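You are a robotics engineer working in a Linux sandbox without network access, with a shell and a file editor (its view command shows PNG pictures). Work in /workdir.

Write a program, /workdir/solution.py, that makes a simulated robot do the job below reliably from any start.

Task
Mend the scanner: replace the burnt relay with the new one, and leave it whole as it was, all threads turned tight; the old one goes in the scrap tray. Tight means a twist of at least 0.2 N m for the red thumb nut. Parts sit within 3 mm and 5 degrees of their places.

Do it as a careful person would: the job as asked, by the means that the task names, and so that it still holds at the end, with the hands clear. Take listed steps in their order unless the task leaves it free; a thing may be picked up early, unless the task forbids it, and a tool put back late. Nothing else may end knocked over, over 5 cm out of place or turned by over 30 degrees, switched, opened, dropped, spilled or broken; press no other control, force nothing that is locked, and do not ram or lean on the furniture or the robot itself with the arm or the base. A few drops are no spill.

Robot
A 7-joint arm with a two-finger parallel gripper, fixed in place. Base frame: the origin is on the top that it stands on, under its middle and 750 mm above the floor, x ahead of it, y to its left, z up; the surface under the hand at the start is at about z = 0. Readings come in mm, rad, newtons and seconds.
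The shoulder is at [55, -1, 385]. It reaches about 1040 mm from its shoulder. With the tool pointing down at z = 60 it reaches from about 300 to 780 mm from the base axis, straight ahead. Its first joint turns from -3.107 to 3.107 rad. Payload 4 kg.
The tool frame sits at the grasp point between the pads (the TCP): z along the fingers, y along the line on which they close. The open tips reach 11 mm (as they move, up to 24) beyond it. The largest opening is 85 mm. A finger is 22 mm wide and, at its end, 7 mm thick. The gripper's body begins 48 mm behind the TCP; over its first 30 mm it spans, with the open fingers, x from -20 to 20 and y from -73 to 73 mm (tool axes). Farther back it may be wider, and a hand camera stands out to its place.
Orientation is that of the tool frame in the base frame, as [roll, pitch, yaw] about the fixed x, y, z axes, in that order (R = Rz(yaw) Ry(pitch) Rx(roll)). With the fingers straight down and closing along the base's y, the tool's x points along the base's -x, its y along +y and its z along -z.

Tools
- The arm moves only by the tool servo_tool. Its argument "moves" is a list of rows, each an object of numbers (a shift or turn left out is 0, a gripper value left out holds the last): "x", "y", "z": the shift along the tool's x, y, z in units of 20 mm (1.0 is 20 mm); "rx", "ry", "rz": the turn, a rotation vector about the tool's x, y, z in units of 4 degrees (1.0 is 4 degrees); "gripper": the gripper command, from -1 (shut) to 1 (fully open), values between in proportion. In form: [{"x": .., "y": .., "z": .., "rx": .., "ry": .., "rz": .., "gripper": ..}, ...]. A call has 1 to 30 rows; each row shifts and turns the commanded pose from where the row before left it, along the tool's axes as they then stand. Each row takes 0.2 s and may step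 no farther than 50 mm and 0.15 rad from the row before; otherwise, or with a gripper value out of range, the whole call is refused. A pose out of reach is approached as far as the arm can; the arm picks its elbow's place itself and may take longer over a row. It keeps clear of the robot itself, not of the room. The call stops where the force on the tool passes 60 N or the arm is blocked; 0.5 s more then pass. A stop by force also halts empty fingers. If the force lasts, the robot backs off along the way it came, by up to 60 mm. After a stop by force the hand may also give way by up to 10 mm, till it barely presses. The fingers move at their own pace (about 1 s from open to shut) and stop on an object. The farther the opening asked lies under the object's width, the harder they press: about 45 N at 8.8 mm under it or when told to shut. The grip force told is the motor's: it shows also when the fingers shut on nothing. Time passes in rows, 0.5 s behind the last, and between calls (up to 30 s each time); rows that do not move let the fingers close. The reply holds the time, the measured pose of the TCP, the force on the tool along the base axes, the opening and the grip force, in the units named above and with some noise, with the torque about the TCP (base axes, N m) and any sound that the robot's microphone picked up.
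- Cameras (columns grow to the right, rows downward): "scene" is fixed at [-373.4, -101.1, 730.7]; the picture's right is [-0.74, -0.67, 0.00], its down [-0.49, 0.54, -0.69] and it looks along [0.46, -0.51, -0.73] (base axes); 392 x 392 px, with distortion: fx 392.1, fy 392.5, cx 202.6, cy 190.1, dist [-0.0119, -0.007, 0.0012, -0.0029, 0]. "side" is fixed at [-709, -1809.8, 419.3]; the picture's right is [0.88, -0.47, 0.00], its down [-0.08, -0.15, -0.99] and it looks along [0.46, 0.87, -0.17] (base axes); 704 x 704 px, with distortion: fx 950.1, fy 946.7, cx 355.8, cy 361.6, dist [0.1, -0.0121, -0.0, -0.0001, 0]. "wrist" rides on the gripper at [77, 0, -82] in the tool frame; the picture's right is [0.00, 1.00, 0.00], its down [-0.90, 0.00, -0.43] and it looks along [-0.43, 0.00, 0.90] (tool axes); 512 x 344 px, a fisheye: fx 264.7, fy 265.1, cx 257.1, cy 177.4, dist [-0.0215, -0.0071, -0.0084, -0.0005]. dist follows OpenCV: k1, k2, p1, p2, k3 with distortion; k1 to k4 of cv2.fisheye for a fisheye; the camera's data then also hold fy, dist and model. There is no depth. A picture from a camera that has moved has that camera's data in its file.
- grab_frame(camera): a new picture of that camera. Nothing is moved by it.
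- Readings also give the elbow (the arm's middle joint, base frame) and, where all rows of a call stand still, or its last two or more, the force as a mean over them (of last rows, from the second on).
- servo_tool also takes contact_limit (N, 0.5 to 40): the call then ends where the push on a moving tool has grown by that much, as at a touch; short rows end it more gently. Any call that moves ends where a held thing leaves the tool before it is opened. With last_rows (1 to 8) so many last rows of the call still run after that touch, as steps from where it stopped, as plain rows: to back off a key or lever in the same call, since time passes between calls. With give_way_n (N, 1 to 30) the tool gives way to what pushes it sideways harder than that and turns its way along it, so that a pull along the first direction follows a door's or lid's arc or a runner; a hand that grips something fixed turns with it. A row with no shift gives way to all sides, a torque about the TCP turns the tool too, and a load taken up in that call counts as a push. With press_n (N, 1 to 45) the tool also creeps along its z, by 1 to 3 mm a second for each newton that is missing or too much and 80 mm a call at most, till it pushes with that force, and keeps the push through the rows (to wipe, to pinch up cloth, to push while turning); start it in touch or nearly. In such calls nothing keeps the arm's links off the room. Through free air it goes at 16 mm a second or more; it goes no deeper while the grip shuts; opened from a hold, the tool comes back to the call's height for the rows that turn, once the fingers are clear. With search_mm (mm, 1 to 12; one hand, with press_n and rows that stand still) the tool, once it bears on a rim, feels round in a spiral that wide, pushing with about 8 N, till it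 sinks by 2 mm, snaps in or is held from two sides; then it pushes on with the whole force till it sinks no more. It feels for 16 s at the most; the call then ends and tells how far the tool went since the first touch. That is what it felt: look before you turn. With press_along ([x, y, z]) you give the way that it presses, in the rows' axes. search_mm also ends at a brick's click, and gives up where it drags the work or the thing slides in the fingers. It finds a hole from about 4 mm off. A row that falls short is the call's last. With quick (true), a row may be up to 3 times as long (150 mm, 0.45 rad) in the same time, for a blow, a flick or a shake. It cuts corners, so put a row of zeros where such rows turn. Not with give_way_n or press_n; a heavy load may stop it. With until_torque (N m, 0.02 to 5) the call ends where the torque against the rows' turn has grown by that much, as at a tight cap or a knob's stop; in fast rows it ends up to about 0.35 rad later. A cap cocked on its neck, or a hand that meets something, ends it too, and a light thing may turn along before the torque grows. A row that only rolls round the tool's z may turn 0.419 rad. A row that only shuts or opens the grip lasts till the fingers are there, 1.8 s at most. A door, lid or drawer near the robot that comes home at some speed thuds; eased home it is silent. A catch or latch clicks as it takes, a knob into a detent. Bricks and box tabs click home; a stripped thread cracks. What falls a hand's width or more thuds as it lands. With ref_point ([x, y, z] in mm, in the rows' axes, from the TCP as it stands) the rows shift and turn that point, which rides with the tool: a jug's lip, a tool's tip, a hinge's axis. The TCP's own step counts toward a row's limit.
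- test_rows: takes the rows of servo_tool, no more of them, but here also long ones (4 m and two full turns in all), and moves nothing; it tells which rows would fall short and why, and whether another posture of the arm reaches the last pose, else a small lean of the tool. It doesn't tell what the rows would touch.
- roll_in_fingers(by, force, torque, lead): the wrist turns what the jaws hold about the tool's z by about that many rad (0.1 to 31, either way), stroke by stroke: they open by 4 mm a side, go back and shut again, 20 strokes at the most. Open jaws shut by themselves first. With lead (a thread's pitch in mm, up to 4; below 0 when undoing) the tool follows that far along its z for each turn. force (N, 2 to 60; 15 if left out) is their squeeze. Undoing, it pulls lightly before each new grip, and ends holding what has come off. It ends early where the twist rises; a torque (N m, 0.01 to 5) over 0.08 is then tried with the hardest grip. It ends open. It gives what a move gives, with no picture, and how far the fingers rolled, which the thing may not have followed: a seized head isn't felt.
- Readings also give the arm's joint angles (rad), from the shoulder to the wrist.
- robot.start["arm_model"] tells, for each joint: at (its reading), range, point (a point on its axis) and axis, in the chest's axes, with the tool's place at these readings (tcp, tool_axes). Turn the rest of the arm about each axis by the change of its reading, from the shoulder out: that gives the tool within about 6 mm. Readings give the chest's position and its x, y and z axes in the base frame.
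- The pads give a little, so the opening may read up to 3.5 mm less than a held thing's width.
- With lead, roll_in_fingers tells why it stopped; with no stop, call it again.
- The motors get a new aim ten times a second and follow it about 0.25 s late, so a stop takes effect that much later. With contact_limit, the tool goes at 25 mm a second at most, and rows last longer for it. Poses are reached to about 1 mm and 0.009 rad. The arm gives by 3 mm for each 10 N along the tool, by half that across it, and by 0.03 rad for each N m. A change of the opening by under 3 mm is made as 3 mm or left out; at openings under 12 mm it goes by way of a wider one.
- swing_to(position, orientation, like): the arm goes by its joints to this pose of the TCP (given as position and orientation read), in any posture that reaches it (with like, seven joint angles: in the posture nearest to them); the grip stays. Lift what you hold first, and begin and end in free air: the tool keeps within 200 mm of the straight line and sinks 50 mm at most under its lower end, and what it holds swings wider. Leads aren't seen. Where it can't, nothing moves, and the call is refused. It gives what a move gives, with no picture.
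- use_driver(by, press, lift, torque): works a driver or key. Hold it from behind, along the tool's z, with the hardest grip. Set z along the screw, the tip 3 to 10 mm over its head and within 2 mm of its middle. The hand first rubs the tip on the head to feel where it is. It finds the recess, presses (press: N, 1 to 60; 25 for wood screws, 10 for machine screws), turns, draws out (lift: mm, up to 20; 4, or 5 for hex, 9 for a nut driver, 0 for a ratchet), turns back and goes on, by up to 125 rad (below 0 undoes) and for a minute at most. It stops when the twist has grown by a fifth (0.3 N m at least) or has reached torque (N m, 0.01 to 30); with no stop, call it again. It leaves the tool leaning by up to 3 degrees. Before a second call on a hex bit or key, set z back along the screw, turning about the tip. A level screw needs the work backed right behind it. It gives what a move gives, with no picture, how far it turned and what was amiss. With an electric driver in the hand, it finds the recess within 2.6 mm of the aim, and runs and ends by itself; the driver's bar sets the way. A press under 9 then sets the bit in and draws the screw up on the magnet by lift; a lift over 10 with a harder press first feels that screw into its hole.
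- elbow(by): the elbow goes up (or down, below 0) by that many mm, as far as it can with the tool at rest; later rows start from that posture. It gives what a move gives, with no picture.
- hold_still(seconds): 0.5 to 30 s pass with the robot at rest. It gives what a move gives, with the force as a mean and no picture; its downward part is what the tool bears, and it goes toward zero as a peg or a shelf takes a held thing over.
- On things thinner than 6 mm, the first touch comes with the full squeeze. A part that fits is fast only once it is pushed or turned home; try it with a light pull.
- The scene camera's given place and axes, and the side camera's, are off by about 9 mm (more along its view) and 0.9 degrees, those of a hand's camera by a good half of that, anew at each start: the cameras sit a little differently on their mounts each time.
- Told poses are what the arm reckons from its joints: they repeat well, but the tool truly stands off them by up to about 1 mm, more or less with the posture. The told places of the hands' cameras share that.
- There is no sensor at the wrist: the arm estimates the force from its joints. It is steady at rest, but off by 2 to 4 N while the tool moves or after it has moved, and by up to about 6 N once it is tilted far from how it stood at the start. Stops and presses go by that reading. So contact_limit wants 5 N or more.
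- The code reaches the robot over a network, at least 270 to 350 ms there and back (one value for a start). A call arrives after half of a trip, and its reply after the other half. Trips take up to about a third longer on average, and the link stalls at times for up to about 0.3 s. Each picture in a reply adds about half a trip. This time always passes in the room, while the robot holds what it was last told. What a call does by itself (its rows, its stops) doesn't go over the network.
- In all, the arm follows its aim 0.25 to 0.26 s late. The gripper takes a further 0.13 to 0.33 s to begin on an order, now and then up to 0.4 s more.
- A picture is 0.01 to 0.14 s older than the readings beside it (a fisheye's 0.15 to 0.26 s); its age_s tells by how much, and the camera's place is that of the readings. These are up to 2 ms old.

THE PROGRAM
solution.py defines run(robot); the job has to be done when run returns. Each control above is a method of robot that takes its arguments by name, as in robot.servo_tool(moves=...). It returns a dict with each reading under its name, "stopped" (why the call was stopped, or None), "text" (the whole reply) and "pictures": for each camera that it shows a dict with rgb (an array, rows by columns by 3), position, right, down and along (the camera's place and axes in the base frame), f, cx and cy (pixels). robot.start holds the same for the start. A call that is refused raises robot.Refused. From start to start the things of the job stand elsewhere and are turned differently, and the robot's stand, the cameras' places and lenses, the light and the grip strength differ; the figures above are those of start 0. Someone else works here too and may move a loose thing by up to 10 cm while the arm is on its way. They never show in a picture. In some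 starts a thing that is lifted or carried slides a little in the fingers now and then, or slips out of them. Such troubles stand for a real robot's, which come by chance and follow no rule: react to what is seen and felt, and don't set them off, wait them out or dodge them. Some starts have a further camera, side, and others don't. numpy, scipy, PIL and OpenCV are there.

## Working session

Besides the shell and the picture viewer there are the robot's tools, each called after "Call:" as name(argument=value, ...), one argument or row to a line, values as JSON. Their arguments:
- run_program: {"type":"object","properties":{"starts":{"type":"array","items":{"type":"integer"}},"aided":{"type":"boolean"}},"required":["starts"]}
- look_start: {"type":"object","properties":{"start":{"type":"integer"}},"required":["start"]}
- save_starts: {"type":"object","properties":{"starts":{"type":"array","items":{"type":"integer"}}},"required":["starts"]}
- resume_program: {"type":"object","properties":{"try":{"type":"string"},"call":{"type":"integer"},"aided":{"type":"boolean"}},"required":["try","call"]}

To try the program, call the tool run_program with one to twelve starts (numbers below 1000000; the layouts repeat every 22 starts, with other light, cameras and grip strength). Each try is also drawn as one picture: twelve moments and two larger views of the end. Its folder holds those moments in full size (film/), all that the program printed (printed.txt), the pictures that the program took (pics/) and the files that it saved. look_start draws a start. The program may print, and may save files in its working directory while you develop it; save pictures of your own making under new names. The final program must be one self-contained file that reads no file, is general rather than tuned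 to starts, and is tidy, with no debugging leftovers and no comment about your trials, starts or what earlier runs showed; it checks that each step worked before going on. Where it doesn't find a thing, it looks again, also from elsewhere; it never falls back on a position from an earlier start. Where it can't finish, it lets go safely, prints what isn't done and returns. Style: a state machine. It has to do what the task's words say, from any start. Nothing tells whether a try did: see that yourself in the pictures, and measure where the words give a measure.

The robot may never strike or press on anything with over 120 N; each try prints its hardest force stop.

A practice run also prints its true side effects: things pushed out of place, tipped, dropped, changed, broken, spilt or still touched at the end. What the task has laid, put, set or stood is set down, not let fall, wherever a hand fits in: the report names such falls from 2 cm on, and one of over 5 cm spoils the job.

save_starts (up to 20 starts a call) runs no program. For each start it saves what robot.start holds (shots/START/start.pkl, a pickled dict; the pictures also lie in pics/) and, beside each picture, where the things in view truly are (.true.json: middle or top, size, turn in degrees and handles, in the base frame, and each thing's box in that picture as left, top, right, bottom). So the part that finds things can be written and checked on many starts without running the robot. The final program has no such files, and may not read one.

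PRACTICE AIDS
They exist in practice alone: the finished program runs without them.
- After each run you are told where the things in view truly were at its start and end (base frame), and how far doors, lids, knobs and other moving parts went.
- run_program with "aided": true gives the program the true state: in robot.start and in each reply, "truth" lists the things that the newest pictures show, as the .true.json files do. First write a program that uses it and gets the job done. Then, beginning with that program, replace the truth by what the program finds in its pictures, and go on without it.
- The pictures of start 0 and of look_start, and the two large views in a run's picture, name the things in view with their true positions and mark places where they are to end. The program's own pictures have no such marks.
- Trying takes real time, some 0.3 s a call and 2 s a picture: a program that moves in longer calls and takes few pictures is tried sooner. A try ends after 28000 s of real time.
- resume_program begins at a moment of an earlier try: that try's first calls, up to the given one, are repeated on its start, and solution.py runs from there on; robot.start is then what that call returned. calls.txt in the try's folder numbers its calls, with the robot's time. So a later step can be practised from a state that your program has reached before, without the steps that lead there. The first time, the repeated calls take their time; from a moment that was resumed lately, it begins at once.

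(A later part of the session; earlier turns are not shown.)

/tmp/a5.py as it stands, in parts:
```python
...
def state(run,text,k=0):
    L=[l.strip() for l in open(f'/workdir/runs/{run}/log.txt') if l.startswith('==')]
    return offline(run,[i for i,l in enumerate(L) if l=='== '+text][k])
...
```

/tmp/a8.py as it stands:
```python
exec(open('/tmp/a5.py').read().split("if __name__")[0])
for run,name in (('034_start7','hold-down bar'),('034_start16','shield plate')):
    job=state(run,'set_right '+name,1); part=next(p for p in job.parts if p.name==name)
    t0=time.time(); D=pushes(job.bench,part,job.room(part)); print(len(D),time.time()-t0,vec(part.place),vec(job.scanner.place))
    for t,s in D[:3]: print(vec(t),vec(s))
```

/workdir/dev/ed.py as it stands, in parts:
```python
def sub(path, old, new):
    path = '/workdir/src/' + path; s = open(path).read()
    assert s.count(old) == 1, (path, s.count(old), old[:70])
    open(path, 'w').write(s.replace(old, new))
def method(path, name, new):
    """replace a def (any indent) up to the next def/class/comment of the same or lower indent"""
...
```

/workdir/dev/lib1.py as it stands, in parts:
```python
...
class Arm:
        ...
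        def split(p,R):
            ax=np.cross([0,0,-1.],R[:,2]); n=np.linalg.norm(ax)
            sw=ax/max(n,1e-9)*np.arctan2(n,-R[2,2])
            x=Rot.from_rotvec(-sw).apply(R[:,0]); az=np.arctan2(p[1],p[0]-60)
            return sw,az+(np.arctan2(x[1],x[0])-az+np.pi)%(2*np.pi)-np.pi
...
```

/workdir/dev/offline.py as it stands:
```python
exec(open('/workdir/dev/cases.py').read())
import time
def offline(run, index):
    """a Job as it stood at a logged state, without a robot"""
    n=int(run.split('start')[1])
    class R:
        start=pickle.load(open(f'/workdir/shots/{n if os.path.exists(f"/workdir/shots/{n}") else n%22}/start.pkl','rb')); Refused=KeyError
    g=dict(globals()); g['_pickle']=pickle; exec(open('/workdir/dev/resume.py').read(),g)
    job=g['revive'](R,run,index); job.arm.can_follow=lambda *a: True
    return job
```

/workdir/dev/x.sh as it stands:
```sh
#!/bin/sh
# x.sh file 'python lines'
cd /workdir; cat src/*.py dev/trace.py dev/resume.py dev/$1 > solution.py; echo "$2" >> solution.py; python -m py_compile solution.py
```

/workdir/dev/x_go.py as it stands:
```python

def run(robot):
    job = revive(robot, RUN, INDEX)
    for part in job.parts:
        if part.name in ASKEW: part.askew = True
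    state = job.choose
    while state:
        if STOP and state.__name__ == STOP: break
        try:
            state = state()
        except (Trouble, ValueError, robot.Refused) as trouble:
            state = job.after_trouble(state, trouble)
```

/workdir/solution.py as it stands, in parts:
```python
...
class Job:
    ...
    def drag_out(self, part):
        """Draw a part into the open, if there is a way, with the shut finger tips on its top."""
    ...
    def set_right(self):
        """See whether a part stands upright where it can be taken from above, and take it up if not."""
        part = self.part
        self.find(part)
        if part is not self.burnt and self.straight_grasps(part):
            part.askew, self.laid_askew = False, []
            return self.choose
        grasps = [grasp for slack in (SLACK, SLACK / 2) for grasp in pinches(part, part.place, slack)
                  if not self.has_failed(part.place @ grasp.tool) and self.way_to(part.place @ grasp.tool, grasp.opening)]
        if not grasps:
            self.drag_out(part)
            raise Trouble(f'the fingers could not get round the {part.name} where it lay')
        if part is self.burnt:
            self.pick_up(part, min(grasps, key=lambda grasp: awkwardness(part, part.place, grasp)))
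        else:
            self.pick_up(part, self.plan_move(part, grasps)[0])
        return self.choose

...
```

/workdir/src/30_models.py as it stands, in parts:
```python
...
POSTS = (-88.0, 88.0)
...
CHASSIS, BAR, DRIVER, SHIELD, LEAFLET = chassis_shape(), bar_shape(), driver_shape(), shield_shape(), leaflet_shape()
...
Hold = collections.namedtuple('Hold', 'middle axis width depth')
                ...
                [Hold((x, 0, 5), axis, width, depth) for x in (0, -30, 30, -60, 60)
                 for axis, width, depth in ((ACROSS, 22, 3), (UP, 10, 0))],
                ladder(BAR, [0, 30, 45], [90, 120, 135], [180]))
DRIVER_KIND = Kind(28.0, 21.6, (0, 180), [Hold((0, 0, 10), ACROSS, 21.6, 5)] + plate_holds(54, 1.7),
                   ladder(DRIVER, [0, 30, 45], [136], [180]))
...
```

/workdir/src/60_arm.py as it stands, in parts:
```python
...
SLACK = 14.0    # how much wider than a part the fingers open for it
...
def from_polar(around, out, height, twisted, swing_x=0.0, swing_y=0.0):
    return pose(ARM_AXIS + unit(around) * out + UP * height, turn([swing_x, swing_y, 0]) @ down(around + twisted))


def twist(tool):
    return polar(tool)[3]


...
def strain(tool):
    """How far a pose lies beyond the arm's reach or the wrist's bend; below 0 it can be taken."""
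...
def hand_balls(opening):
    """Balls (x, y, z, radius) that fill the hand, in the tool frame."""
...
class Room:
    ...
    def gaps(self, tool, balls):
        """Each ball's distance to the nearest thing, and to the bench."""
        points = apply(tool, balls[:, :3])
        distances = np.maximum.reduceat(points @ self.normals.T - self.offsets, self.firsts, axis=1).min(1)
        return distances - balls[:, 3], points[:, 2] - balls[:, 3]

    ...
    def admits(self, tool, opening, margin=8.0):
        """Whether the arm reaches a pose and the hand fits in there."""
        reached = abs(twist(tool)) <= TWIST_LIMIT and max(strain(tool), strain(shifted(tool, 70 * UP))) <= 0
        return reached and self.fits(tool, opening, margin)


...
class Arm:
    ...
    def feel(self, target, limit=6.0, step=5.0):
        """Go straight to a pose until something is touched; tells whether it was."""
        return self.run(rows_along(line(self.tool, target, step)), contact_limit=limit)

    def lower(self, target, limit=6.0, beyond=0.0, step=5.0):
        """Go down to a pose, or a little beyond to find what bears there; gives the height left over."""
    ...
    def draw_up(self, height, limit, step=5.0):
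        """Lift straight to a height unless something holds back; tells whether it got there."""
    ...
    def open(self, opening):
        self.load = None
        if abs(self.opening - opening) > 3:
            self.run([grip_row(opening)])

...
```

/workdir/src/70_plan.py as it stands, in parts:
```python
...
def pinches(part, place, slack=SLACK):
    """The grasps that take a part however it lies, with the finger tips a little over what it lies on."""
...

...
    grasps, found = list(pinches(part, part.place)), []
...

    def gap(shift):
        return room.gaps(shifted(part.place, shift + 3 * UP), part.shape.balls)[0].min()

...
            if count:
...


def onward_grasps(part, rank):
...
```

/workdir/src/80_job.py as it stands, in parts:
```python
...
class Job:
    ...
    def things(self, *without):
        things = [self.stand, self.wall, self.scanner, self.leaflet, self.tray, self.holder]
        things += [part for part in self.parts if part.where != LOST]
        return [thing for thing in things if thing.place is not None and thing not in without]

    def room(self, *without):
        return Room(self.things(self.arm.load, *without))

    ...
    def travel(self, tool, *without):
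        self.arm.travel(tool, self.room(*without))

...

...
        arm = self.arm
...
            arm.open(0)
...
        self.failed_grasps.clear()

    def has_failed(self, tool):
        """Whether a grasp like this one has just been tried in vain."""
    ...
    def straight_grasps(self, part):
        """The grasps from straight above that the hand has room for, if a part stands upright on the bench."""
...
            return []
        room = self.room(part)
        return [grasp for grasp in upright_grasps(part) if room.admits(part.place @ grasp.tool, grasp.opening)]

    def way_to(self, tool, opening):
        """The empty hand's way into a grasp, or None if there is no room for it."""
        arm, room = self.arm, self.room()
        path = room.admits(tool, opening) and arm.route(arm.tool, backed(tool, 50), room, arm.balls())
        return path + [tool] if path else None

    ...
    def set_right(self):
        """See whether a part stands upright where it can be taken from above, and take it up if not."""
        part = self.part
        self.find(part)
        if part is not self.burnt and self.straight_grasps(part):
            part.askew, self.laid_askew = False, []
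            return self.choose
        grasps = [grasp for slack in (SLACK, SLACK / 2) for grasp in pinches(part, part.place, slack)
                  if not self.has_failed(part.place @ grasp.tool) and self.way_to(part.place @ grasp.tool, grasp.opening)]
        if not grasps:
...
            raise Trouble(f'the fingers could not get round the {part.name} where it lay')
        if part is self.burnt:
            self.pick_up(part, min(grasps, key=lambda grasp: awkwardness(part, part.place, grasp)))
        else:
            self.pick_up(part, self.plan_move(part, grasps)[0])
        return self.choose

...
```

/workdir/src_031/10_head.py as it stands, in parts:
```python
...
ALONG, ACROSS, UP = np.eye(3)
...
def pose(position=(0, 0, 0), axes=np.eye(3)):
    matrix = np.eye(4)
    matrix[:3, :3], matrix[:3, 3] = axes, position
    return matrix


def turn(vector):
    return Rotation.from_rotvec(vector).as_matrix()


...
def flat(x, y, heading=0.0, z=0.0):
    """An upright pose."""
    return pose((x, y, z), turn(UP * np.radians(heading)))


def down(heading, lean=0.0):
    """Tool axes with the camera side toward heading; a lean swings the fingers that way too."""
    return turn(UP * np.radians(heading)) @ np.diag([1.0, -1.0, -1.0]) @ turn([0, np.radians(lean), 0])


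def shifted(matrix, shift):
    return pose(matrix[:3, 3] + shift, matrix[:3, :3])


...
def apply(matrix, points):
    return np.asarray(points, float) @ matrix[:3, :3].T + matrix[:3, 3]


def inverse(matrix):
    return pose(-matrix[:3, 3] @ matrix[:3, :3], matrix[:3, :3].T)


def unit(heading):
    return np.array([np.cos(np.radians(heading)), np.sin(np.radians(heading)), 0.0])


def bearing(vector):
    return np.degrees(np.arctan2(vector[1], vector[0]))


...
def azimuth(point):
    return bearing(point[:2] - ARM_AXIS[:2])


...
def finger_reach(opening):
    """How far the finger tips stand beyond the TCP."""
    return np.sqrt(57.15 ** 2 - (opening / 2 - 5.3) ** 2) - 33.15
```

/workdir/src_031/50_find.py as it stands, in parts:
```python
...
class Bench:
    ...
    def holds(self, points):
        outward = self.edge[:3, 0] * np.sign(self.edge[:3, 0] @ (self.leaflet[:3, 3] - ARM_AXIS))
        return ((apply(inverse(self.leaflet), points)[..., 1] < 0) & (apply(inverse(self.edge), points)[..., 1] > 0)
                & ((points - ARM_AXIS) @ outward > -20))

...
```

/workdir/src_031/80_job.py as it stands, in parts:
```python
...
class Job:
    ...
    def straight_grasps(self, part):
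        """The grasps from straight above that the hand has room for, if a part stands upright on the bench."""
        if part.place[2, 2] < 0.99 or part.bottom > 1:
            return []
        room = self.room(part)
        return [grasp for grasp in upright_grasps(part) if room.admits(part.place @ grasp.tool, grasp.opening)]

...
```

Call:
resume_program(
  try="034_start16",
  call=198,
  aided=true,
)

```text
start 16: the program ran to its end; ended at 690 s after 27 calls; force stops 0; side effects: none; picture: runs/036_start16/film.png
truly, at the start (base frame, mm): relay scanner middle [152.0, 362.0, 54.0], turned 93.0 degrees; orange hold-down bar middle [152.0, 362.0, 63.0], turned 93.0 degrees; driver board middle [152.0, 362.0, 81.0], turned 93.0 degrees; shield plate middle [152.0, 362.0, 101.0], turned 93.0 degrees; blue relay middle [155.0, 308.0, 39.0], turned 93.0 degrees; blue relay middle [153.0, 344.0, 39.0], turned 93.0 degrees; new relay middle [164.0, 701.0, 10.0], turned -70.0 degrees; blue relay middle [149.0, 416.0, 39.0], turned 93.0 degrees; red thumb nut middle [157.0, 274.0, 103.0], turned 93.0 degrees; red thumb nut middle [148.0, 450.0, 103.0], turned 93.0 degrees; burnt relay middle [151.0, 380.0, 39.0], turned 93.0 degrees; scrap tray top [81.0, 575.0, 4.0], turned -104.0 degrees
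truly, at the end (base frame, mm): relay scanner middle [152.0, 362.0, 54.0], turned 93.0 degrees; orange hold-down bar middle [152.0, 362.0, 63.0], turned 93.0 degrees; driver board middle [152.0, 362.0, 81.0], turned 93.0 degrees; shield plate middle [282.0, 392.0, 19.0], turned 94.0 degrees; blue relay middle [155.0, 308.0, 39.0], turned 93.0 degrees; blue relay middle [153.0, 344.0, 39.0], turned 93.0 degrees; new relay middle [295.0, 530.0, 16.0], turned 142.0 degrees; blue relay middle [149.0, 416.0, 39.0], turned 93.0 degrees; red thumb nut middle [248.0, 208.0, 8.0], turned 164.0 degrees; red thumb nut middle [296.0, 312.0, 9.0], turned 101.0 degrees; burnt relay middle [151.0, 380.0, 39.0], turned 93.0 degrees; scrap tray top [81.0, 575.0, 4.0], turned -104.0 degrees; scrap tray middle [81.0, 575.0, 15.0], turned -104.0 degrees; scanner leaflet middle [-134.0, 485.0, 133.0], turned 90.0 degrees; relay holder middle [175.0, 746.0, 8.0], turned 83.0 degrees
set_right: the fingers could not get round the shield plate where it lay
```

```bash
cd /workdir; r=$(ls -d runs/*_start16 | tail -1); echo $r; grep -v 'pic \|look_from' $r/log.txt | cut -c1-230 | head -50
```

```text
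runs/036_start16
  597 revive [289.1 334.6 170. ] tw-135 ln0.4 F[0.4, 0.0, -1.4] Tz0.07 op26.0 g0.1 q3=0.47 q6=0.67  taken
== set_right shield plate
    locate SHIELD spot<look_closely<find q0.85 at [267.98 390.44   9.29 -18.31   0.07  87.54]
  652 drag_out<set_right [265.2 390.8  86.1] tw-2 ln0.2 F[0.2, -0.3, -0.3] Tz0.08 op26.0 g0.1 q3=0.33 q6=0.51 eg275 
    fit SHIELD make_sure_of<drag_out<set_right q0.91 d[-0.25 -0.05  0.02  0.    0.04  0.13] at [267.94 390.69   8.92  18.31  -0.07 -92.33]
  654 open<drag_out<set_right [265.3 390.9  86.3] tw-2 ln0.2 F[0.2, -0.3, -0.3] Tz0.08 op0.0 g32.6 q3=0.33 q6=0.51 eg275 
  657 feel<drag_out<set_right [265.5 390.9  53.5] tw-2 ln0.1 F[-0.2, 1.3, 2.6] Tz0.2 op0.0 g32.9 q3=0.28 q6=0.44 eg284 stopped in row 13: TOUCH row's line, as far along as the tool got
  661 drag_out<set_right [297.1 392.2  54. ] tw1 ln0.4 F[-5.3, -1.0, 9.6] Tz-0.02 op0.0 g33.0 q3=0.28 q6=0.49 eg309 
  664 feel<draw_up<drag_out [299.7 391.4  80.2] tw1 ln0.2 F[-0.4, -0.3, 0.1] Tz-0.05 op0.0 g32.5 q3=0.32 q6=0.54 eg301 
!! set_right: the fingers could not get round the shield plate where it lay
  665 open<back_off [299.9 391.5  80.1] tw1 ln0.2 F[-0.5, -0.3, 0.1] Tz-0.05 op26.0 g0.0 q3=0.32 q6=0.54 eg301 
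  667 feel<draw_up<back_off [300.4 391.6 100.8] tw2 ln0.2 F[-0.2, -1.8, 0.0] Tz-0.02 op26.0 g0.1 q3=0.34 q6=0.58 eg295 
== set_right shield plate
    locate SHIELD spot<look_closely<find q0.94 at [282.64 390.41   9.36   0.16   5.35  94.14]
== lift_off driver board
```

```bash
cd /workdir; cat > /tmp/e6.py <<'E'
exec(open('/workdir/dev/ed.py').read())
method('70_plan.py','drags','''
def pushes(bench, part, room):
    """Where the shut hand starts and ends to push a part to where the fingers get round it, the best first."""
    grasps, found = list(pinches(part, part.place)), []
    axes = np.vstack([(part.place @ flat(0, 0, spin))[:3, :3].T for spin in part.kind.spins])
    headings = {round(bearing(side * axis)) for axis in axes for side in (1, -1) if abs(axis[2]) < 0.5}

    def gap(shift):
        return room.gaps(shifted(part.place, shift + 3 * UP), part.shape.balls)[0].min()

    for heading, distance in itertools.product(headings, (25, 50, 90)):
        way, shares = unit(heading), np.linspace(0, 1, 5)
        behind = part.middle - way * (((part.middle - apply(part.place, part.shape.corners)) @ way).max() + 16)
        starts = (pose((*behind[:2], max(part.bottom, 0) + 3 + finger_reach(0)), down(heading + spin))
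                  for spin in range(0, 360, 90))
        starts = [start for start in starts
                  if all(room.admits(shifted(start, way * (distance + 7) * share), 0) for share in shares)]
        free = min(gap(way * distance * share) for share in shares) > min(gap(0), 0) - 1
        if starts and free and all(bench.holds(part.middle + way * distance + 30 * unit(side)) for side in range(0, 360, 45)):
            moved = shifted(part.place, way * (distance - 5))
            count = sum(room.admits(moved @ grasp.tool, grasp.opening) for grasp in grasps)
            if count:
                start = min(starts, key=lambda tool: abs(twist(tool)))
                found.append((distance / np.sqrt(count), start, shifted(start, way * (distance + 7))))
    return [(start, end) for _, start, end in sorted(found, key=lambda push: push[0])]
''')
method('80_job.py','drag_out','''
    def push_out(self, part):
        """Push a part into the open with the shut fingers, if there is a way."""
        arm = self.arm
        for start, end in pushes(self.bench, part, self.room(part))[:1]:
            arm.open(0)
            self.travel(shifted(start, 45 * UP))
            if arm.lower(start) < 3:
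                arm.feel(end, 10)
            arm.draw_up(arm.height + 45, 15)
        self.failed_grasps.clear()
''')
sub('80_job.py', "self.drag_out(part)", "self.push_out(part)")
sub('80_job.py', "if part.place[2, 2] < 0.99 or part.bottom > 1:", "if part.place[2, 2] < 0.99 or part.place[2, 3] > 2.5:")
E
python /tmp/e6.py; sed -i 's/drags(/pushes(/; s/print(vec(t),s)/print(vec(t),vec(s))/' /tmp/a8.py; python /tmp/a8.py; dev/x.sh x_go.py "RUN, INDEX, ASKEW, STOP = '034_start7', 18, ['hold-down bar'], 'tell_burnt'"
```

```text
0 1.273730754852295 [360.42 195.77   0.4   -0.99  -0.12 -14.47] [354.46 115.58   0.     0.     0.   -14.21]
1 0.4040491580963135 [268.11 390.51   8.97  18.38  -0.08 -92.5 ] [152.45 361.65   0.     0.     0.   -86.89]
[ 260.98  274.47   26.75 -180.      0.     88.  ] [ 262.1   306.46   26.75 -180.      0.     88.  ]
```

```bash
cd /workdir; cat > /tmp/a9.py <<'E'
exec(open('/tmp/a5.py').read().split("if __name__")[0])
job=state('034_start7','set_right hold-down bar',1); part=job.plates[2]; room=job.room(part)
print(vec(inverse(job.scanner.place)@part.place))
for t in job.things(part): print(t.name,np.round(vec(inverse(job.scanner.place)@t.place))[[0,1,5]],end='; ')
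print()
grasps=list(pinches(part,part.place))
for heading in (-14,166):
    way=unit(heading); behind=part.middle-way*116
    for spin in (0,90,180,270):
        s=pose((*behind[:2],3+finger_reach(0)),down(heading+spin))
        print(heading,spin,round(twist(s)),round(strain(s)),[(room.admits(shifted(s,way*d),0), round(room.gaps(shifted(s,way*d),hand_balls(0))[0].min(),1)) for d in (0,25,50,75,97)])
    for d in (85,110):
        print(d,sum(room.admits(shifted(part.place,way*d)@g.tool,g.opening) for g in grasps), room.gaps(shifted(part.place,way*d+3*UP),BAR.balls)[0].min())
E
python /tmp/a9.py
```

```text
[-13.91  79.2    0.4   -0.99  -0.12  -0.25]
stand [-315. -199.   14.]; wall [-92. 231.  60.]; scanner [0. 0. 0.]; leaflet [-92. 231.  60.]; scrap tray [  25.  219. -119.]; relay holder [132. 335.  41.]; shield plate [   5. -113.   -0.]; driver board [154. 114. 105.]; first thumb nut [-65. 166.  60.]; second thumb nut [  52. -193.   -0.]; relay [-54.   0.   0.]; relay [-18.   0.   0.]; relay [18.  0.  0.]; relay [54.  0.  0.]; new relay [154. -43. 163.]; 
-14 0 -64 -52 [(True, np.float64(8.9)), (True, np.float64(9.0)), (True, np.float64(9.1)), (True, np.float64(9.2)), (True, np.float64(9.2))]
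-14 90 26 -52 [(True, np.float64(4.9)), (True, np.float64(4.5)), (True, np.float64(4.6)), (True, np.float64(4.7)), (True, np.float64(4.8))]
-14 180 116 -52 [(True, np.float64(8.9)), (True, np.float64(9.0)), (True, np.float64(9.1)), (True, np.float64(9.2)), (True, np.float64(9.2))]
-14 270 -154 -52 [(True, np.float64(4.9)), (False, np.float64(0.8)), (False, np.float64(0.8)), (False, np.float64(4.7)), (True, np.float64(4.8))]
85 0 0.803531162776693
110 0 1.5913296463532205
166 0 144 -92 [(True, np.float64(9.7)), (True, np.float64(9.6)), (True, np.float64(9.6)), (True, np.float64(9.5)), (True, np.float64(9.4))]
166 90 -126 -92 [(False, np.float64(0.8)), (False, np.float64(0.8)), (True, np.float64(5.1)), (True, np.float64(5.0)), (True, np.float64(4.9))]
166 180 -36 -92 [(True, np.float64(9.7)), (True, np.float64(9.6)), (True, np.float64(9.6)), (True, np.float64(9.5)), (True, np.float64(9.4))]
166 270 54 -92 [(True, np.float64(5.3)), (True, np.float64(5.2)), (True, np.float64(5.1)), (True, np.float64(5.0)), (True, np.float64(4.9))]
85 2 -2.989242920528671
110 8 -2.4599685381572343
```

```bash
cd /workdir; cat > /tmp/e7.py <<'E'
exec(open('/workdir/dev/ed.py').read())
sub('30_models.py', """                 for axis, width, depth in ((ACROSS, 22, 3), (UP, 10, 0))],
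""", """                 for axis, width, depth in ((ACROSS, 22, 3), (UP, 10, 0))]
                + [Hold((x, 0, 12.6), ALONG, 15.3, 0) for x in POSTS],
""")
E
python /tmp/e7.py; dev/x.sh x_go.py "RUN, INDEX, ASKEW, STOP = '034_start7', 18, ['hold-down bar'], 'tell_burnt'"
cat > /tmp/a10.py <<'E'
exec(open('/tmp/a5.py').read().split("if __name__")[0])
job=state('034_start7','set_right hold-down bar',1); part=job.plates[2]
job.arm.tool=from_polar(azimuth(part.middle),400,150,0); job.arm.joints[6]=0
for roll in (0,1,2.5):
    part.place=flat(360.4,195.7,-14.5)@pose(axes=turn([np.radians(roll),0,0])); part.place=shifted(part.place,-UP*part.bottom)
    G=[g for slack in (SLACK,SLACK/2) for g in pinches(part,part.place,slack) if job.way_to(part.place@g.tool,g.opening)]
    print(roll,[(g.width,g.opening,np.round(vec(g.tool)).tolist()) for g in G])
E
python /tmp/a10.py
```

```text
0 [(15.3, 29.3, [-88.0, 0.0, 37.0, 180.0, 0.0, 90.0]), (15.3, 29.3, [-88.0, 0.0, 37.0, 180.0, 0.0, -90.0]), (15.3, 29.3, [88.0, 0.0, 37.0, 180.0, 0.0, 90.0]), (15.3, 29.3, [88.0, 0.0, 37.0, 180.0, 0.0, -90.0]), (15.3, 22.3, [-88.0, 0.0, 37.0, 180.0, 0.0, 90.0]), (15.3, 22.3, [-88.0, 0.0, 37.0, 180.0, 0.0, -90.0]), (15.3, 22.3, [88.0, 0.0, 37.0, 180.0, 0.0, 90.0]), (15.3, 22.3, [88.0, 0.0, 37.0, 180.0, 0.0, -90.0])]
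1 [(15.3, 29.3, [-88.0, 0.0, 37.0, 180.0, 1.0, 90.0]), (15.3, 29.3, [-88.0, 0.0, 37.0, 180.0, -1.0, -90.0]), (15.3, 29.3, [88.0, 0.0, 37.0, 180.0, 1.0, 90.0]), (15.3, 29.3, [88.0, 0.0, 37.0, 180.0, -1.0, -90.0]), (15.3, 22.3, [-88.0, 0.0, 37.0, 180.0, 1.0, 90.0]), (15.3, 22.3, [-88.0, 0.0, 37.0, 180.0, -1.0, -90.0]), (15.3, 22.3, [88.0, 0.0, 37.0, 180.0, 1.0, 90.0]), (15.3, 22.3, [88.0, 0.0, 37.0, 180.0, -1.0, -90.0])]
2.5 [(15.3, 29.3, [-88.0, 1.0, 37.0, 180.0, 2.0, 90.0]), (15.3, 29.3, [-88.0, 1.0, 37.0, -180.0, -2.0, -90.0]), (15.3, 29.3, [88.0, 1.0, 37.0, 180.0, 2.0, 90.0]), (15.3, 29.3, [88.0, 1.0, 37.0, -180.0, -2.0, -90.0])]
```

```bash
cd /workdir && ls && cat build.sh && wc -l src/* && cat dev/x.sh dev/x_go.py && tail -30 solution.py
```

```text
__pycache__
build.sh
dev
pics
runs
shots
solution.py
src
src_020
src_029
src_031
start0
#!/bin/sh
cd /workdir
if [ "$1" = final ]; then cat src/*.py > solution.py; else cat src/*.py dev/trace.py > solution.py; fi
python -m py_compile solution.py && wc -l solution.py
   99 src/10_head.py
  120 src/20_shapes.py
  169 src/30_models.py
  154 src/40_view.py
  180 src/50_find.py
  363 src/60_arm.py
  162 src/70_plan.py
  730 src/80_job.py
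 1977 total
#!/bin/sh
# x.sh file 'python lines'
cd /workdir; cat src/*.py dev/trace.py dev/resume.py dev/$1 > solution.py; echo "$2" >> solution.py; python -m py_compile solution.py

def run(robot):
    job = revive(robot, RUN, INDEX)
    for part in job.parts:
        if part.name in ASKEW: part.askew = True
    state = job.choose
    while state:
        if STOP and state.__name__ == STOP: break
        try:
            state = state()
        except (Trouble, ValueError, robot.Refused) as trouble:
            state = job.after_trouble(state, trouble)
    job = Job(robot); records = _pickle.load(open(f'/workdir/runs/{run}/states.pkl', 'rb'))
    _restore(job, records[0])
    views = [_load_view(p, 85, job.arm.mount) for p in sorted(_glob.glob(f'/workdir/runs/{run}/pics/*wrist.png'))[1:7]]
    job.bench = Bench(views, job.leaflet.place, front_edge(views[:2], job.leaflet.place, job.things(job.stand, job.wall)), job.things())
    for record in records[:index + 1]: _restore(job, record)
    job.arm.backdrop = Room([job.leaflet, job.wall])
    if job.burnt:
        job.burnt.name, job.new.seat = 'burnt relay', job.burnt.seat
        for relay in job.relays: relay.shape = BURNT_RELAY if relay is job.burnt else GOOD_RELAY
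    for part in job.parts:
        part.askew = part.where == LOST
        if part.where == HELD: part.in_hand = inverse(job.arm.tool) @ part.place; job.arm.load, job.arm.pinch, job.part = part, job.arm.opening, part
    job.tight = {nut for nut in job.nuts if nut.where == FITTED}
    return job
def _snapshot(job, tag, views):
    _pickle.dump(dict(mount=job.arm.mount, pics=[v.number for v in views], opening=job.arm.opening, part=job.part.name, last=job.part.place,
                      things=[(t.name, t.place, getattr(t, 'where', None)) for t in job.things(job.part)]), open(f'case_{tag}.pkl', 'wb'))

def run(robot):
    job = revive(robot, RUN, INDEX)
    for part in job.parts:
        if part.name in ASKEW: part.askew = True
    state = job.choose
    while state:
        if STOP and state.__name__ == STOP: break
        try:
            state = state()
        except (Trouble, ValueError, robot.Refused) as trouble:
            state = job.after_trouble(state, trouble)
RUN, INDEX, ASKEW, STOP = '034_start7', 18, ['hold-down bar'], 'tell_burnt'
```

Call:
resume_program(
  try="034_start7",
  call=233,
  aided=true,
)

```text
start 7: the program ran to its end; ended at 777 s after 35 calls; force stops 0; side effects: none; picture: runs/037_start7/film.png
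truly, at the start (base frame, mm): relay scanner middle [355.0, 116.0, 54.0], turned -14.0 degrees; orange hold-down bar middle [355.0, 116.0, 63.0], turned -14.0 degrees; driver board middle [355.0, 116.0, 81.0], turned -14.0 degrees; shield plate middle [355.0, 116.0, 101.0], turned -14.0 degrees; blue relay middle [302.0, 129.0, 39.0], turned -14.0 degrees; blue relay middle [337.0, 120.0, 39.0], turned -14.0 degrees; new relay middle [619.0, 343.0, 8.0], turned -106.0 degrees; blue relay middle [407.0, 102.0, 39.0], turned -14.0 degrees; red thumb nut middle [270.0, 137.0, 103.0], turned -14.0 degrees; red thumb nut middle [440.0, 94.0, 103.0], turned -14.0 degrees; burnt relay middle [372.0, 111.0, 39.0], turned -14.0 degrees; scrap tray top [433.0, 322.0, 4.0], turned 47.0 degrees; scrap tray middle [433.0, 322.0, 15.0], turned 47.0 degrees; relay holder middle [566.0, 408.0, 8.0], turned 26.0 degrees; scanner leaflet middle [254.0, 430.0, 133.0], turned 46.0 degrees
truly, at the end (base frame, mm): relay scanner middle [355.0, 115.0, 54.0], turned -14.0 degrees; orange hold-down bar middle [372.0, 229.0, 8.0], turned -15.0 degrees; driver board middle [532.0, 188.0, 10.0], turned 90.0 degrees; shield plate middle [332.0, 4.0, 10.0], turned -15.0 degrees; blue relay middle [302.0, 129.0, 39.0], turned -14.0 degrees; blue relay middle [337.0, 120.0, 39.0], turned -14.0 degrees; new relay middle [493.0, 36.0, 16.0], turned -31.0 degrees; blue relay middle [407.0, 102.0, 39.0], turned -14.0 degrees; red thumb nut middle [333.0, 293.0, 8.0], turned 47.0 degrees; red thumb nut middle [357.0, -85.0, 8.0], turned 4.0 degrees; burnt relay middle [372.0, 111.0, 39.0], turned -14.0 degrees; scrap tray top [433.0, 322.0, 4.0], turned 47.0 degrees; scrap tray middle [433.0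, 322.0, 15.0], turned 47.0 degrees; scanner leaflet middle [254.0, 430.0, 133.0], turned 46.0 degrees; relay holder middle [566.0, 408.0, 8.0], turned 26.0 degrees
```

```bash
cd /workdir && cat src/10_head.py src/20_shapes.py src/30_models.py
```

```text
"""Replace the burnt relay of the scanner and close the scanner again.

Lengths are in mm, forces in N, headings and leans in degrees.  A pose is a
4 x 4 matrix in the base frame unless its name says otherwise.
"""
import collections
import copy
import functools
import itertools

import cv2
import numpy as np
from scipy.spatial.transform import Rotation


# ---------------------------------------------------------------- geometry

ALONG, ACROSS, UP = np.eye(3)
ARM_AXIS = np.array([60.0, 0.0, 0.0])


def pose(position=(0, 0, 0), axes=np.eye(3)):
    matrix = np.eye(4)
    matrix[:3, :3], matrix[:3, 3] = axes, position
    return matrix


def turn(vector):
    return Rotation.from_rotvec(vector).as_matrix()


def turn_vector(axes):
    return Rotation.from_matrix(axes).as_rotvec()


def flat(x, y, heading=0.0, z=0.0):
    """An upright pose."""
    return pose((x, y, z), turn(UP * np.radians(heading)))


def down(heading, lean=0.0):
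    """Tool axes with the camera side toward heading; a lean swings the fingers that way too."""
    return turn(UP * np.radians(heading)) @ np.diag([1.0, -1.0, -1.0]) @ turn([0, np.radians(lean), 0])


def shifted(matrix, shift):
    return pose(matrix[:3, 3] + shift, matrix[:3, :3])


def at_height(matrix, z):
    return shifted(matrix, UP * (z - matrix[2, 3]))


def apply(matrix, points):
    return np.asarray(points, float) @ matrix[:3, :3].T + matrix[:3, 3]


def inverse(matrix):
    return pose(-matrix[:3, 3] @ matrix[:3, :3], matrix[:3, :3].T)


def unit(heading):
    return np.array([np.cos(np.radians(heading)), np.sin(np.radians(heading)), 0.0])


def bearing(vector):
    return np.degrees(np.arctan2(vector[1], vector[0]))


def wrap(angle, period=360.0):
    return (angle + period / 2) % period - period / 2


def azimuth(point):
    return bearing(point[:2] - ARM_AXIS[:2])


def radius(point):
    return np.hypot(point[..., 0] - ARM_AXIS[0], point[..., 1] - ARM_AXIS[1])


def apart(a, b):
    """Level distance between two poses."""
    return np.linalg.norm(a[:2, 3] - b[:2, 3])


def facing_like(place, before):
    """Of a pose and its half turn, the one that is turned less from an earlier pose."""
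    return place @ flat(0, 0, 180) if before is not None and place[:3, 0] @ before[:3, 0] < 0 else place


def angle_between(a, b):
    return np.degrees(np.arccos(np.clip(a @ b, -1, 1)))


def finger_reach(opening):
    """How far the finger tips stand beyond the TCP."""
    return np.sqrt(57.15 ** 2 - (opening / 2 - 5.3) ** 2) - 33.15


# ---------------------------------------------------------------- shapes

# A tone is a mix of red, green and blue that is higher inside a shape than around it.
RED = np.array([1.0, -0.5, -0.5])
GREEN = np.array([-0.8, 1.3, -0.5])
BLUE = np.array([-0.8, -0.2, 1.0])
ORANGE = np.array([1.0, -0.3, -0.7])
BROWN = np.array([0.8, -1.0, -0.1])
LIGHT = np.array([0.33, 0.34, 0.33])
CREAM = np.array([1.0, 0.3, -1.0])
WHITE_ON_BLUE = np.array([0.8, 0.2, 0.0])
WHITE_ON_ORANGE = np.array([0.0, 0.2, 0.8])
DARK = -LIGHT


def rectangle(length, width, x=0.0, y=0.0):
    return np.array([[1, 1], [-1, 1], [-1, -1], [1, -1]]) * [length / 2, width / 2] + [x, y]


def circle(diameter, x=0.0, y=0.0, sides=24):
    angles = np.arange(sides) * 2 * np.pi / sides
    return np.stack([np.cos(angles), np.sin(angles)], 1) * diameter / 2 + [x, y]


class Shape:
    """Convex blocks and flat marks, kept as points on their edges and as planes that hide."""

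    def __init__(self, spacing=4.0):
        self.spacing = spacing
        self.edges = np.zeros((0, 6, 3))    # point, tangent, outward, two face normals, tone
        self.solids = []
        self.corners = np.zeros((0, 3))

    def _edge(self, start, end, outward, first, second, tone):
        length = np.linalg.norm(end - start)
        count = max(1, int(length / self.spacing + 0.37))
        rows = np.tile([start, (end - start) / length, outward, first, second, tone], (count, 1, 1))
        rows[:, 0] += np.outer((np.arange(count) + 0.5) / count, end - start)
        self.edges = np.concatenate([self.edges, rows])

    @staticmethod
    def _sides(outline, z):
        points = np.column_stack([outline, np.full(len(outline), z)])
        following = np.roll(points, -1, 0)
        normals = np.cross(following - points, UP)
        return points, following, normals / np.linalg.norm(normals, axis=1, keepdims=True)

    def mark(self, outline, z, tone, facing=1):
        for start, end, normal in zip(*self._sides(outline, z)):
            self._edge(start, end, normal, UP * facing, np.zeros(3), tone)
        return self

    def block(self, outline, low, high, tone=None):
        points, following, normals = self._sides(outline, low)
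        rise = UP * (high - low)
        offsets = np.append((points * normals).sum(1), [high, -low])
        self.solids.append((np.vstack([normals, UP, -UP]), offsets))
        self.corners = np.vstack([self.corners, points, points + rise])
        if tone is not None:
            for start, end, normal, before in zip(points, following, normals, np.roll(normals, 1, 0)):
                self._edge(start, end, normal - UP, normal, -UP, tone)
                self._edge(start + rise, end + rise, normal + UP, normal, UP, tone)
                self._edge(start, start + rise, normal + before, normal, before, tone)
        return self

    def add(self, other, place=np.eye(4), edges=True):
        """Take in another shape; without its edges it only hides."""
        if edges:
            rows = other.edges.copy()
            rows[:, :5] = rows[:, :5] @ place[:3, :3].T
            rows[:, 0] += place[:3, 3]
            self.edges = np.concatenate([self.edges, rows])
        for normals, offsets in other.solids:
            normals = normals @ place[:3, :3].T
            self.solids.append((normals, offsets + normals @ place[:3, 3]))
        self.corners = np.vstack([self.corners, apply(place, other.corners)])
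        return self

    def middle(self):
        return (self.corners.min(0) + self.corners.max(0)) / 2

    def balls(self):
        """Points on the shape, as balls without size."""
        return np.pad(np.vstack([self.corners, self.edges[::3, 0]]), ((0, 0), (0, 1)))

    def hides(self, eye, points, skin=0.15):
        """Which points lie behind a block, seen from the eye."""
        hidden, rays = np.zeros(len(points), bool), (points - eye).T
        for normals, offsets in self.solids:
            speed = normals @ rays
            speed[np.abs(speed) < 1e-9] = 1e-9
            crossing = (offsets - skin - normals @ eye)[:, None] / speed
            enter = np.where(speed < 0, crossing, 0).max(0)
            leave = np.where(speed > 0, crossing, 1).min(0)
            hidden |= np.maximum(enter, 0) < np.minimum(leave, 1)
        return hidden

    def outline(self, eye):
        """The edge points that show as a border of the shape, seen from the eye."""
        sight = eye - self.edges[:, 0]
        sight /= np.linalg.norm(sight, axis=1, keepdims=True)
        first, second = (self.edges[:, 3] * sight).sum(1), (self.edges[:, 4] * sight).sum(1)
        is_mark = ~self.edges[:, 4].any(1)
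        rows = self.edges[np.where(is_mark, first > 0.2, first * second < 0)]
        return rows[~self.hides(eye, rows[:, 0] + 0.3 * rows[:, 2])]


def hand_shape(opening):
    """The fingers and their links, in the tool frame."""
    shape, half, tip = Shape(), opening / 2, finger_reach(opening)
    for side in (-1, 1):
        shape.block(rectangle(25, 10, 0, side * (half + 4.5)), tip - 40, tip + 1)
        shape.block(rectangle(31, 32, 0, side * (half + 15)), tip - 62, tip - 36)
        shape.block(rectangle(42, 68, 0, side * 43), -100, tip - 52)
    return shape.block(rectangle(48, 60), -120, -52)


# ---------------------------------------------------------------- the things

POSTS = (-88.0, 88.0)
POST_TOP = 107.0
SOCKETS = (-54.0, -18.0, 18.0, 54.0)
SOCKET_FLOOR, SOCKET_RIM = 23.5, 31.0
NUT_SEAT = 95.0


def chassis_shape():
    shape = Shape().block(rectangle(236, 126), 0, 14.4).block(rectangle(220, 110), 14.4, 22.6)
    shape.mark(rectangle(220, 110), 22.6, GREEN)
    for x in POSTS:
        shape.block(circle(13, x, sides=6), 22.6, 55).block(circle(6, x, sides=6), 55, POST_TOP)
    for x in SOCKETS:
        shape.block(rectangle(17, 27, x), 22.6, SOCKET_RIM - 0.5)
    return shape


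def relay_shape(tone, label=None):
    shape = Shape(2.3).block(rectangle(15.9, 27.8), 7.1, 31, tone).block(rectangle(10, 20), 0, 7, DARK)
    shape.middle = 19 * UP
    return shape if label is None else shape.mark(rectangle(9.5, 16.4), 31.1, label)


def bar_shape():
    shape = Shape().block(rectangle(200, 22), 0, 10, ORANGE)
    for x in POSTS:
        shape.block(circle(15.3, x, sides=16), 10, 16.4, WHITE_ON_ORANGE)
    return shape


def driver_shape():
    shape = Shape().block(rectangle(200, 54), 0, 1.7, GREEN).block(rectangle(40, 21.6), 1.7, 17, -GREEN)
    for x in POSTS:
        shape.block(circle(15.2, x, sides=16), 1.7, 20.3, LIGHT)
    for x in (-60, -38, 38, 60):
        shape.block(rectangle(7.5, 19.8, x), 1.7, 5.4, -GREEN)
    return shape


def shield_shape():
    outline = rectangle(200, 56)
    shape = Shape().block(outline, 0, 4).mark(outline, 4, LIGHT).mark(outline, 0, LIGHT, facing=-1)
    for x in (-66, -58, -50, -42, 42, 50, 58, 66):
        shape.mark(rectangle(2.8, 35.7, x), 4.6, DARK)
    return shape.block(rectangle(49, 11.5), 4, 19.5, DARK)


def tray_shape():
    shape = Shape().block(rectangle(110, 100), 0, 4)
    for side in (-1, 1):
        shape.block(rectangle(4, 100, side * 53), 4, 29.8).block(rectangle(110, 4, 0, side * 48), 4, 29.8)
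    shape.edges = Shape().block(rectangle(110, 100), 10, 29.8, RED).edges
    return shape


def leaflet_shape():
    """The sloping card; the origin is the middle of its foot and it rises toward +y."""
    card = Shape(30).block(rectangle(420, 306, 0, 153), -6, 0).mark(rectangle(420, 306, 0, 153), 0, CREAM)
    shape = Shape().add(card, pose((0, 0, 5.6), turn([np.radians(60), 0, 0])))
    for back, height in ((45, 60), (90, 140), (135, 220)):
        shape.block(rectangle(420, 200 - back, 0, 100 + back / 2), 0, height)
    return shape


CHASSIS, BAR, DRIVER, SHIELD, LEAFLET = chassis_shape(), bar_shape(), driver_shape(), shield_shape(), leaflet_shape()
GOOD_RELAY = relay_shape(BLUE, WHITE_ON_BLUE)
BURNT_RELAY, BURNT_ON_GREEN = relay_shape(DARK), relay_shape(BROWN)
NUT = Shape().block(circle(12, sides=8), 0, 5.7).block(circle(26.1), 5.7, 16.6, RED)
NUT.mark(circle(6.5, sides=10), 16.6, -RED)
TRAY = tray_shape()
HOLDER = Shape().block(rectangle(60, 60), 0, 6.5, DARK).block(rectangle(20, 30), 6.5, 15.7)
HOLDER.mark(rectangle(11, 21), 15.7, DARK)
STAND = Shape().block(rectangle(230, 357, 15, 43.5), 0, 104).block(circle(64, -50, 168, 8), 0, 1200)
STAND.block(circle(120, 60, 0, 8), 0, 450)
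WALL = Shape().block(rectangle(3000, 100, 0, 290), 0, 1200)


def resting(shape, roll, pitch=0.0):
    """A shape's pose on the bench after a turn about x and then y, with its middle over the origin."""
    axes = Rotation.from_euler('xy', [roll, pitch], degrees=True).as_matrix()
    shift = -axes @ shape.middle
    return pose((*shift[:2], -(shape.corners @ axes[2]).min()), axes)


def tumbles(shape):
    """All the ways in which a fallen part may be tilted."""
    pitches = np.arange(-45, 46, 7.5) if np.ptp(shape.corners) > 100 else np.arange(-67.5, 91, 22.5)
    return [resting(shape, roll, pitch) for roll in np.arange(0, 181, 22.5) for pitch in pitches]


def ladder(shape, *rungs):
    return [[resting(shape, *np.atleast_1d(angles)) for angles in rung] for rung in rungs]


# A hold is a pair of faces to pinch: its middle, its axis and width, and how far the finger tips pass the middle.
Hold = collections.namedtuple('Hold', 'middle axis width depth')

# A kind of part: the TCP's height and the width when it is taken upright, the turns that leave it the same,
# its other holds, and its ladder.  Each rung of the ladder is a way of resting on the bench, upright first,
# followed by the tilts from which the part falls into that rest.
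Kind = collections.namedtuple('Kind', 'height width spins holds ladder')


def plate_holds(width, thickness):
    holds = [Hold((x, 0, thickness / 2), ACROSS, width, thickness / 2 + 5) for x in (0, -30, 30, -60, 60)]
    return holds + [Hold((x, side * (width / 2 - 8), thickness / 2), UP, thickness, 5)
                    for x in (0, -40, 40) for side in (-1, 1)]


RELAY_KIND = Kind(36.0, 27.7, (0, 180),
                  [Hold((0, 0, 19), ACROSS, 27.8, 10), Hold((0, 0, 19), ALONG, 15.9, 10), Hold((0, 0, 15.5), UP, 31, 10)],
                  ladder(GOOD_RELAY, [0], [(0, 90)], [90], [180]))
NUT_KIND = Kind(26.0, 26.0, range(0, 360, 30),
                [Hold((0, 0, 11), unit(spin), 26, 7) for spin in range(0, 180, 30)] + [Hold((0, 0, 8.3), UP, 16.6, 4)],
                ladder(NUT, [0], [39, 55], [90], [180]))
BAR_KIND = Kind(25.7, 22.0, (0, 180),
                [Hold((x, 0, 5), axis, width, depth) for x in (0, -30, 30, -60, 60)
                 for axis, width, depth in ((ACROSS, 22, 3), (UP, 10, 0))]
                + [Hold((x, 0, 12.6), ALONG, 15.3, 0) for x in POSTS],
                ladder(BAR, [0, 30, 45], [90, 120, 135], [180]))
DRIVER_KIND = Kind(28.0, 21.6, (0, 180), [Hold((0, 0, 10), ACROSS, 21.6, 5)] + plate_holds(54, 1.7),
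                   ladder(DRIVER, [0, 30, 45], [136], [180]))
SHIELD_KIND = Kind(29.5, 11.5, (0, 180), [Hold((0, 0, 12), ACROSS, 11.5, 5)] + plate_holds(56, 4),
                   ladder(SHIELD, [0, 30, 45], [145], [180]))

UPRIGHT = [np.eye(4)]
FITTED, LOOSE, HELD, SCRAPPED, LOST = 'fitted', 'loose', 'held', 'scrapped', 'lost'


class Thing:
    """Something on the bench; its place is None while it is not known."""

    def __init__(self, name, shape, place=None):
        self.name, self.shape, self.place = name, shape, place
        self.rests, self.where, self.askew = UPRIGHT, LOOSE, False

    @property
    def middle(self):
        return apply(self.place, self.shape.middle)

    @property
    def top(self):
        return apply(self.place, self.shape.corners)[:, 2].max()

    @property
    def bottom(self):
        return apply(self.place, self.shape.corners)[:, 2].min()


class Part(Thing):
    """A part of the scanner with its seat there; it is askew until it is known to be upright and in reach."""

    def __init__(self, name, shape, kind, seat):
        super().__init__(name, shape)
        self.kind, self.height, self.width = kind, kind.height, kind.width
        self.rests = [rung[0] for rung in kind.ladder]
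        self.seat, self.in_hand = seat, None
        self.where, self.askew = (LOOSE, True) if seat is None else (FITTED, False)


def solids_of(things):
    shape = Shape()
    for thing in things:
        shape.add(thing.shape, thing.place, edges=False)
    return shape
```

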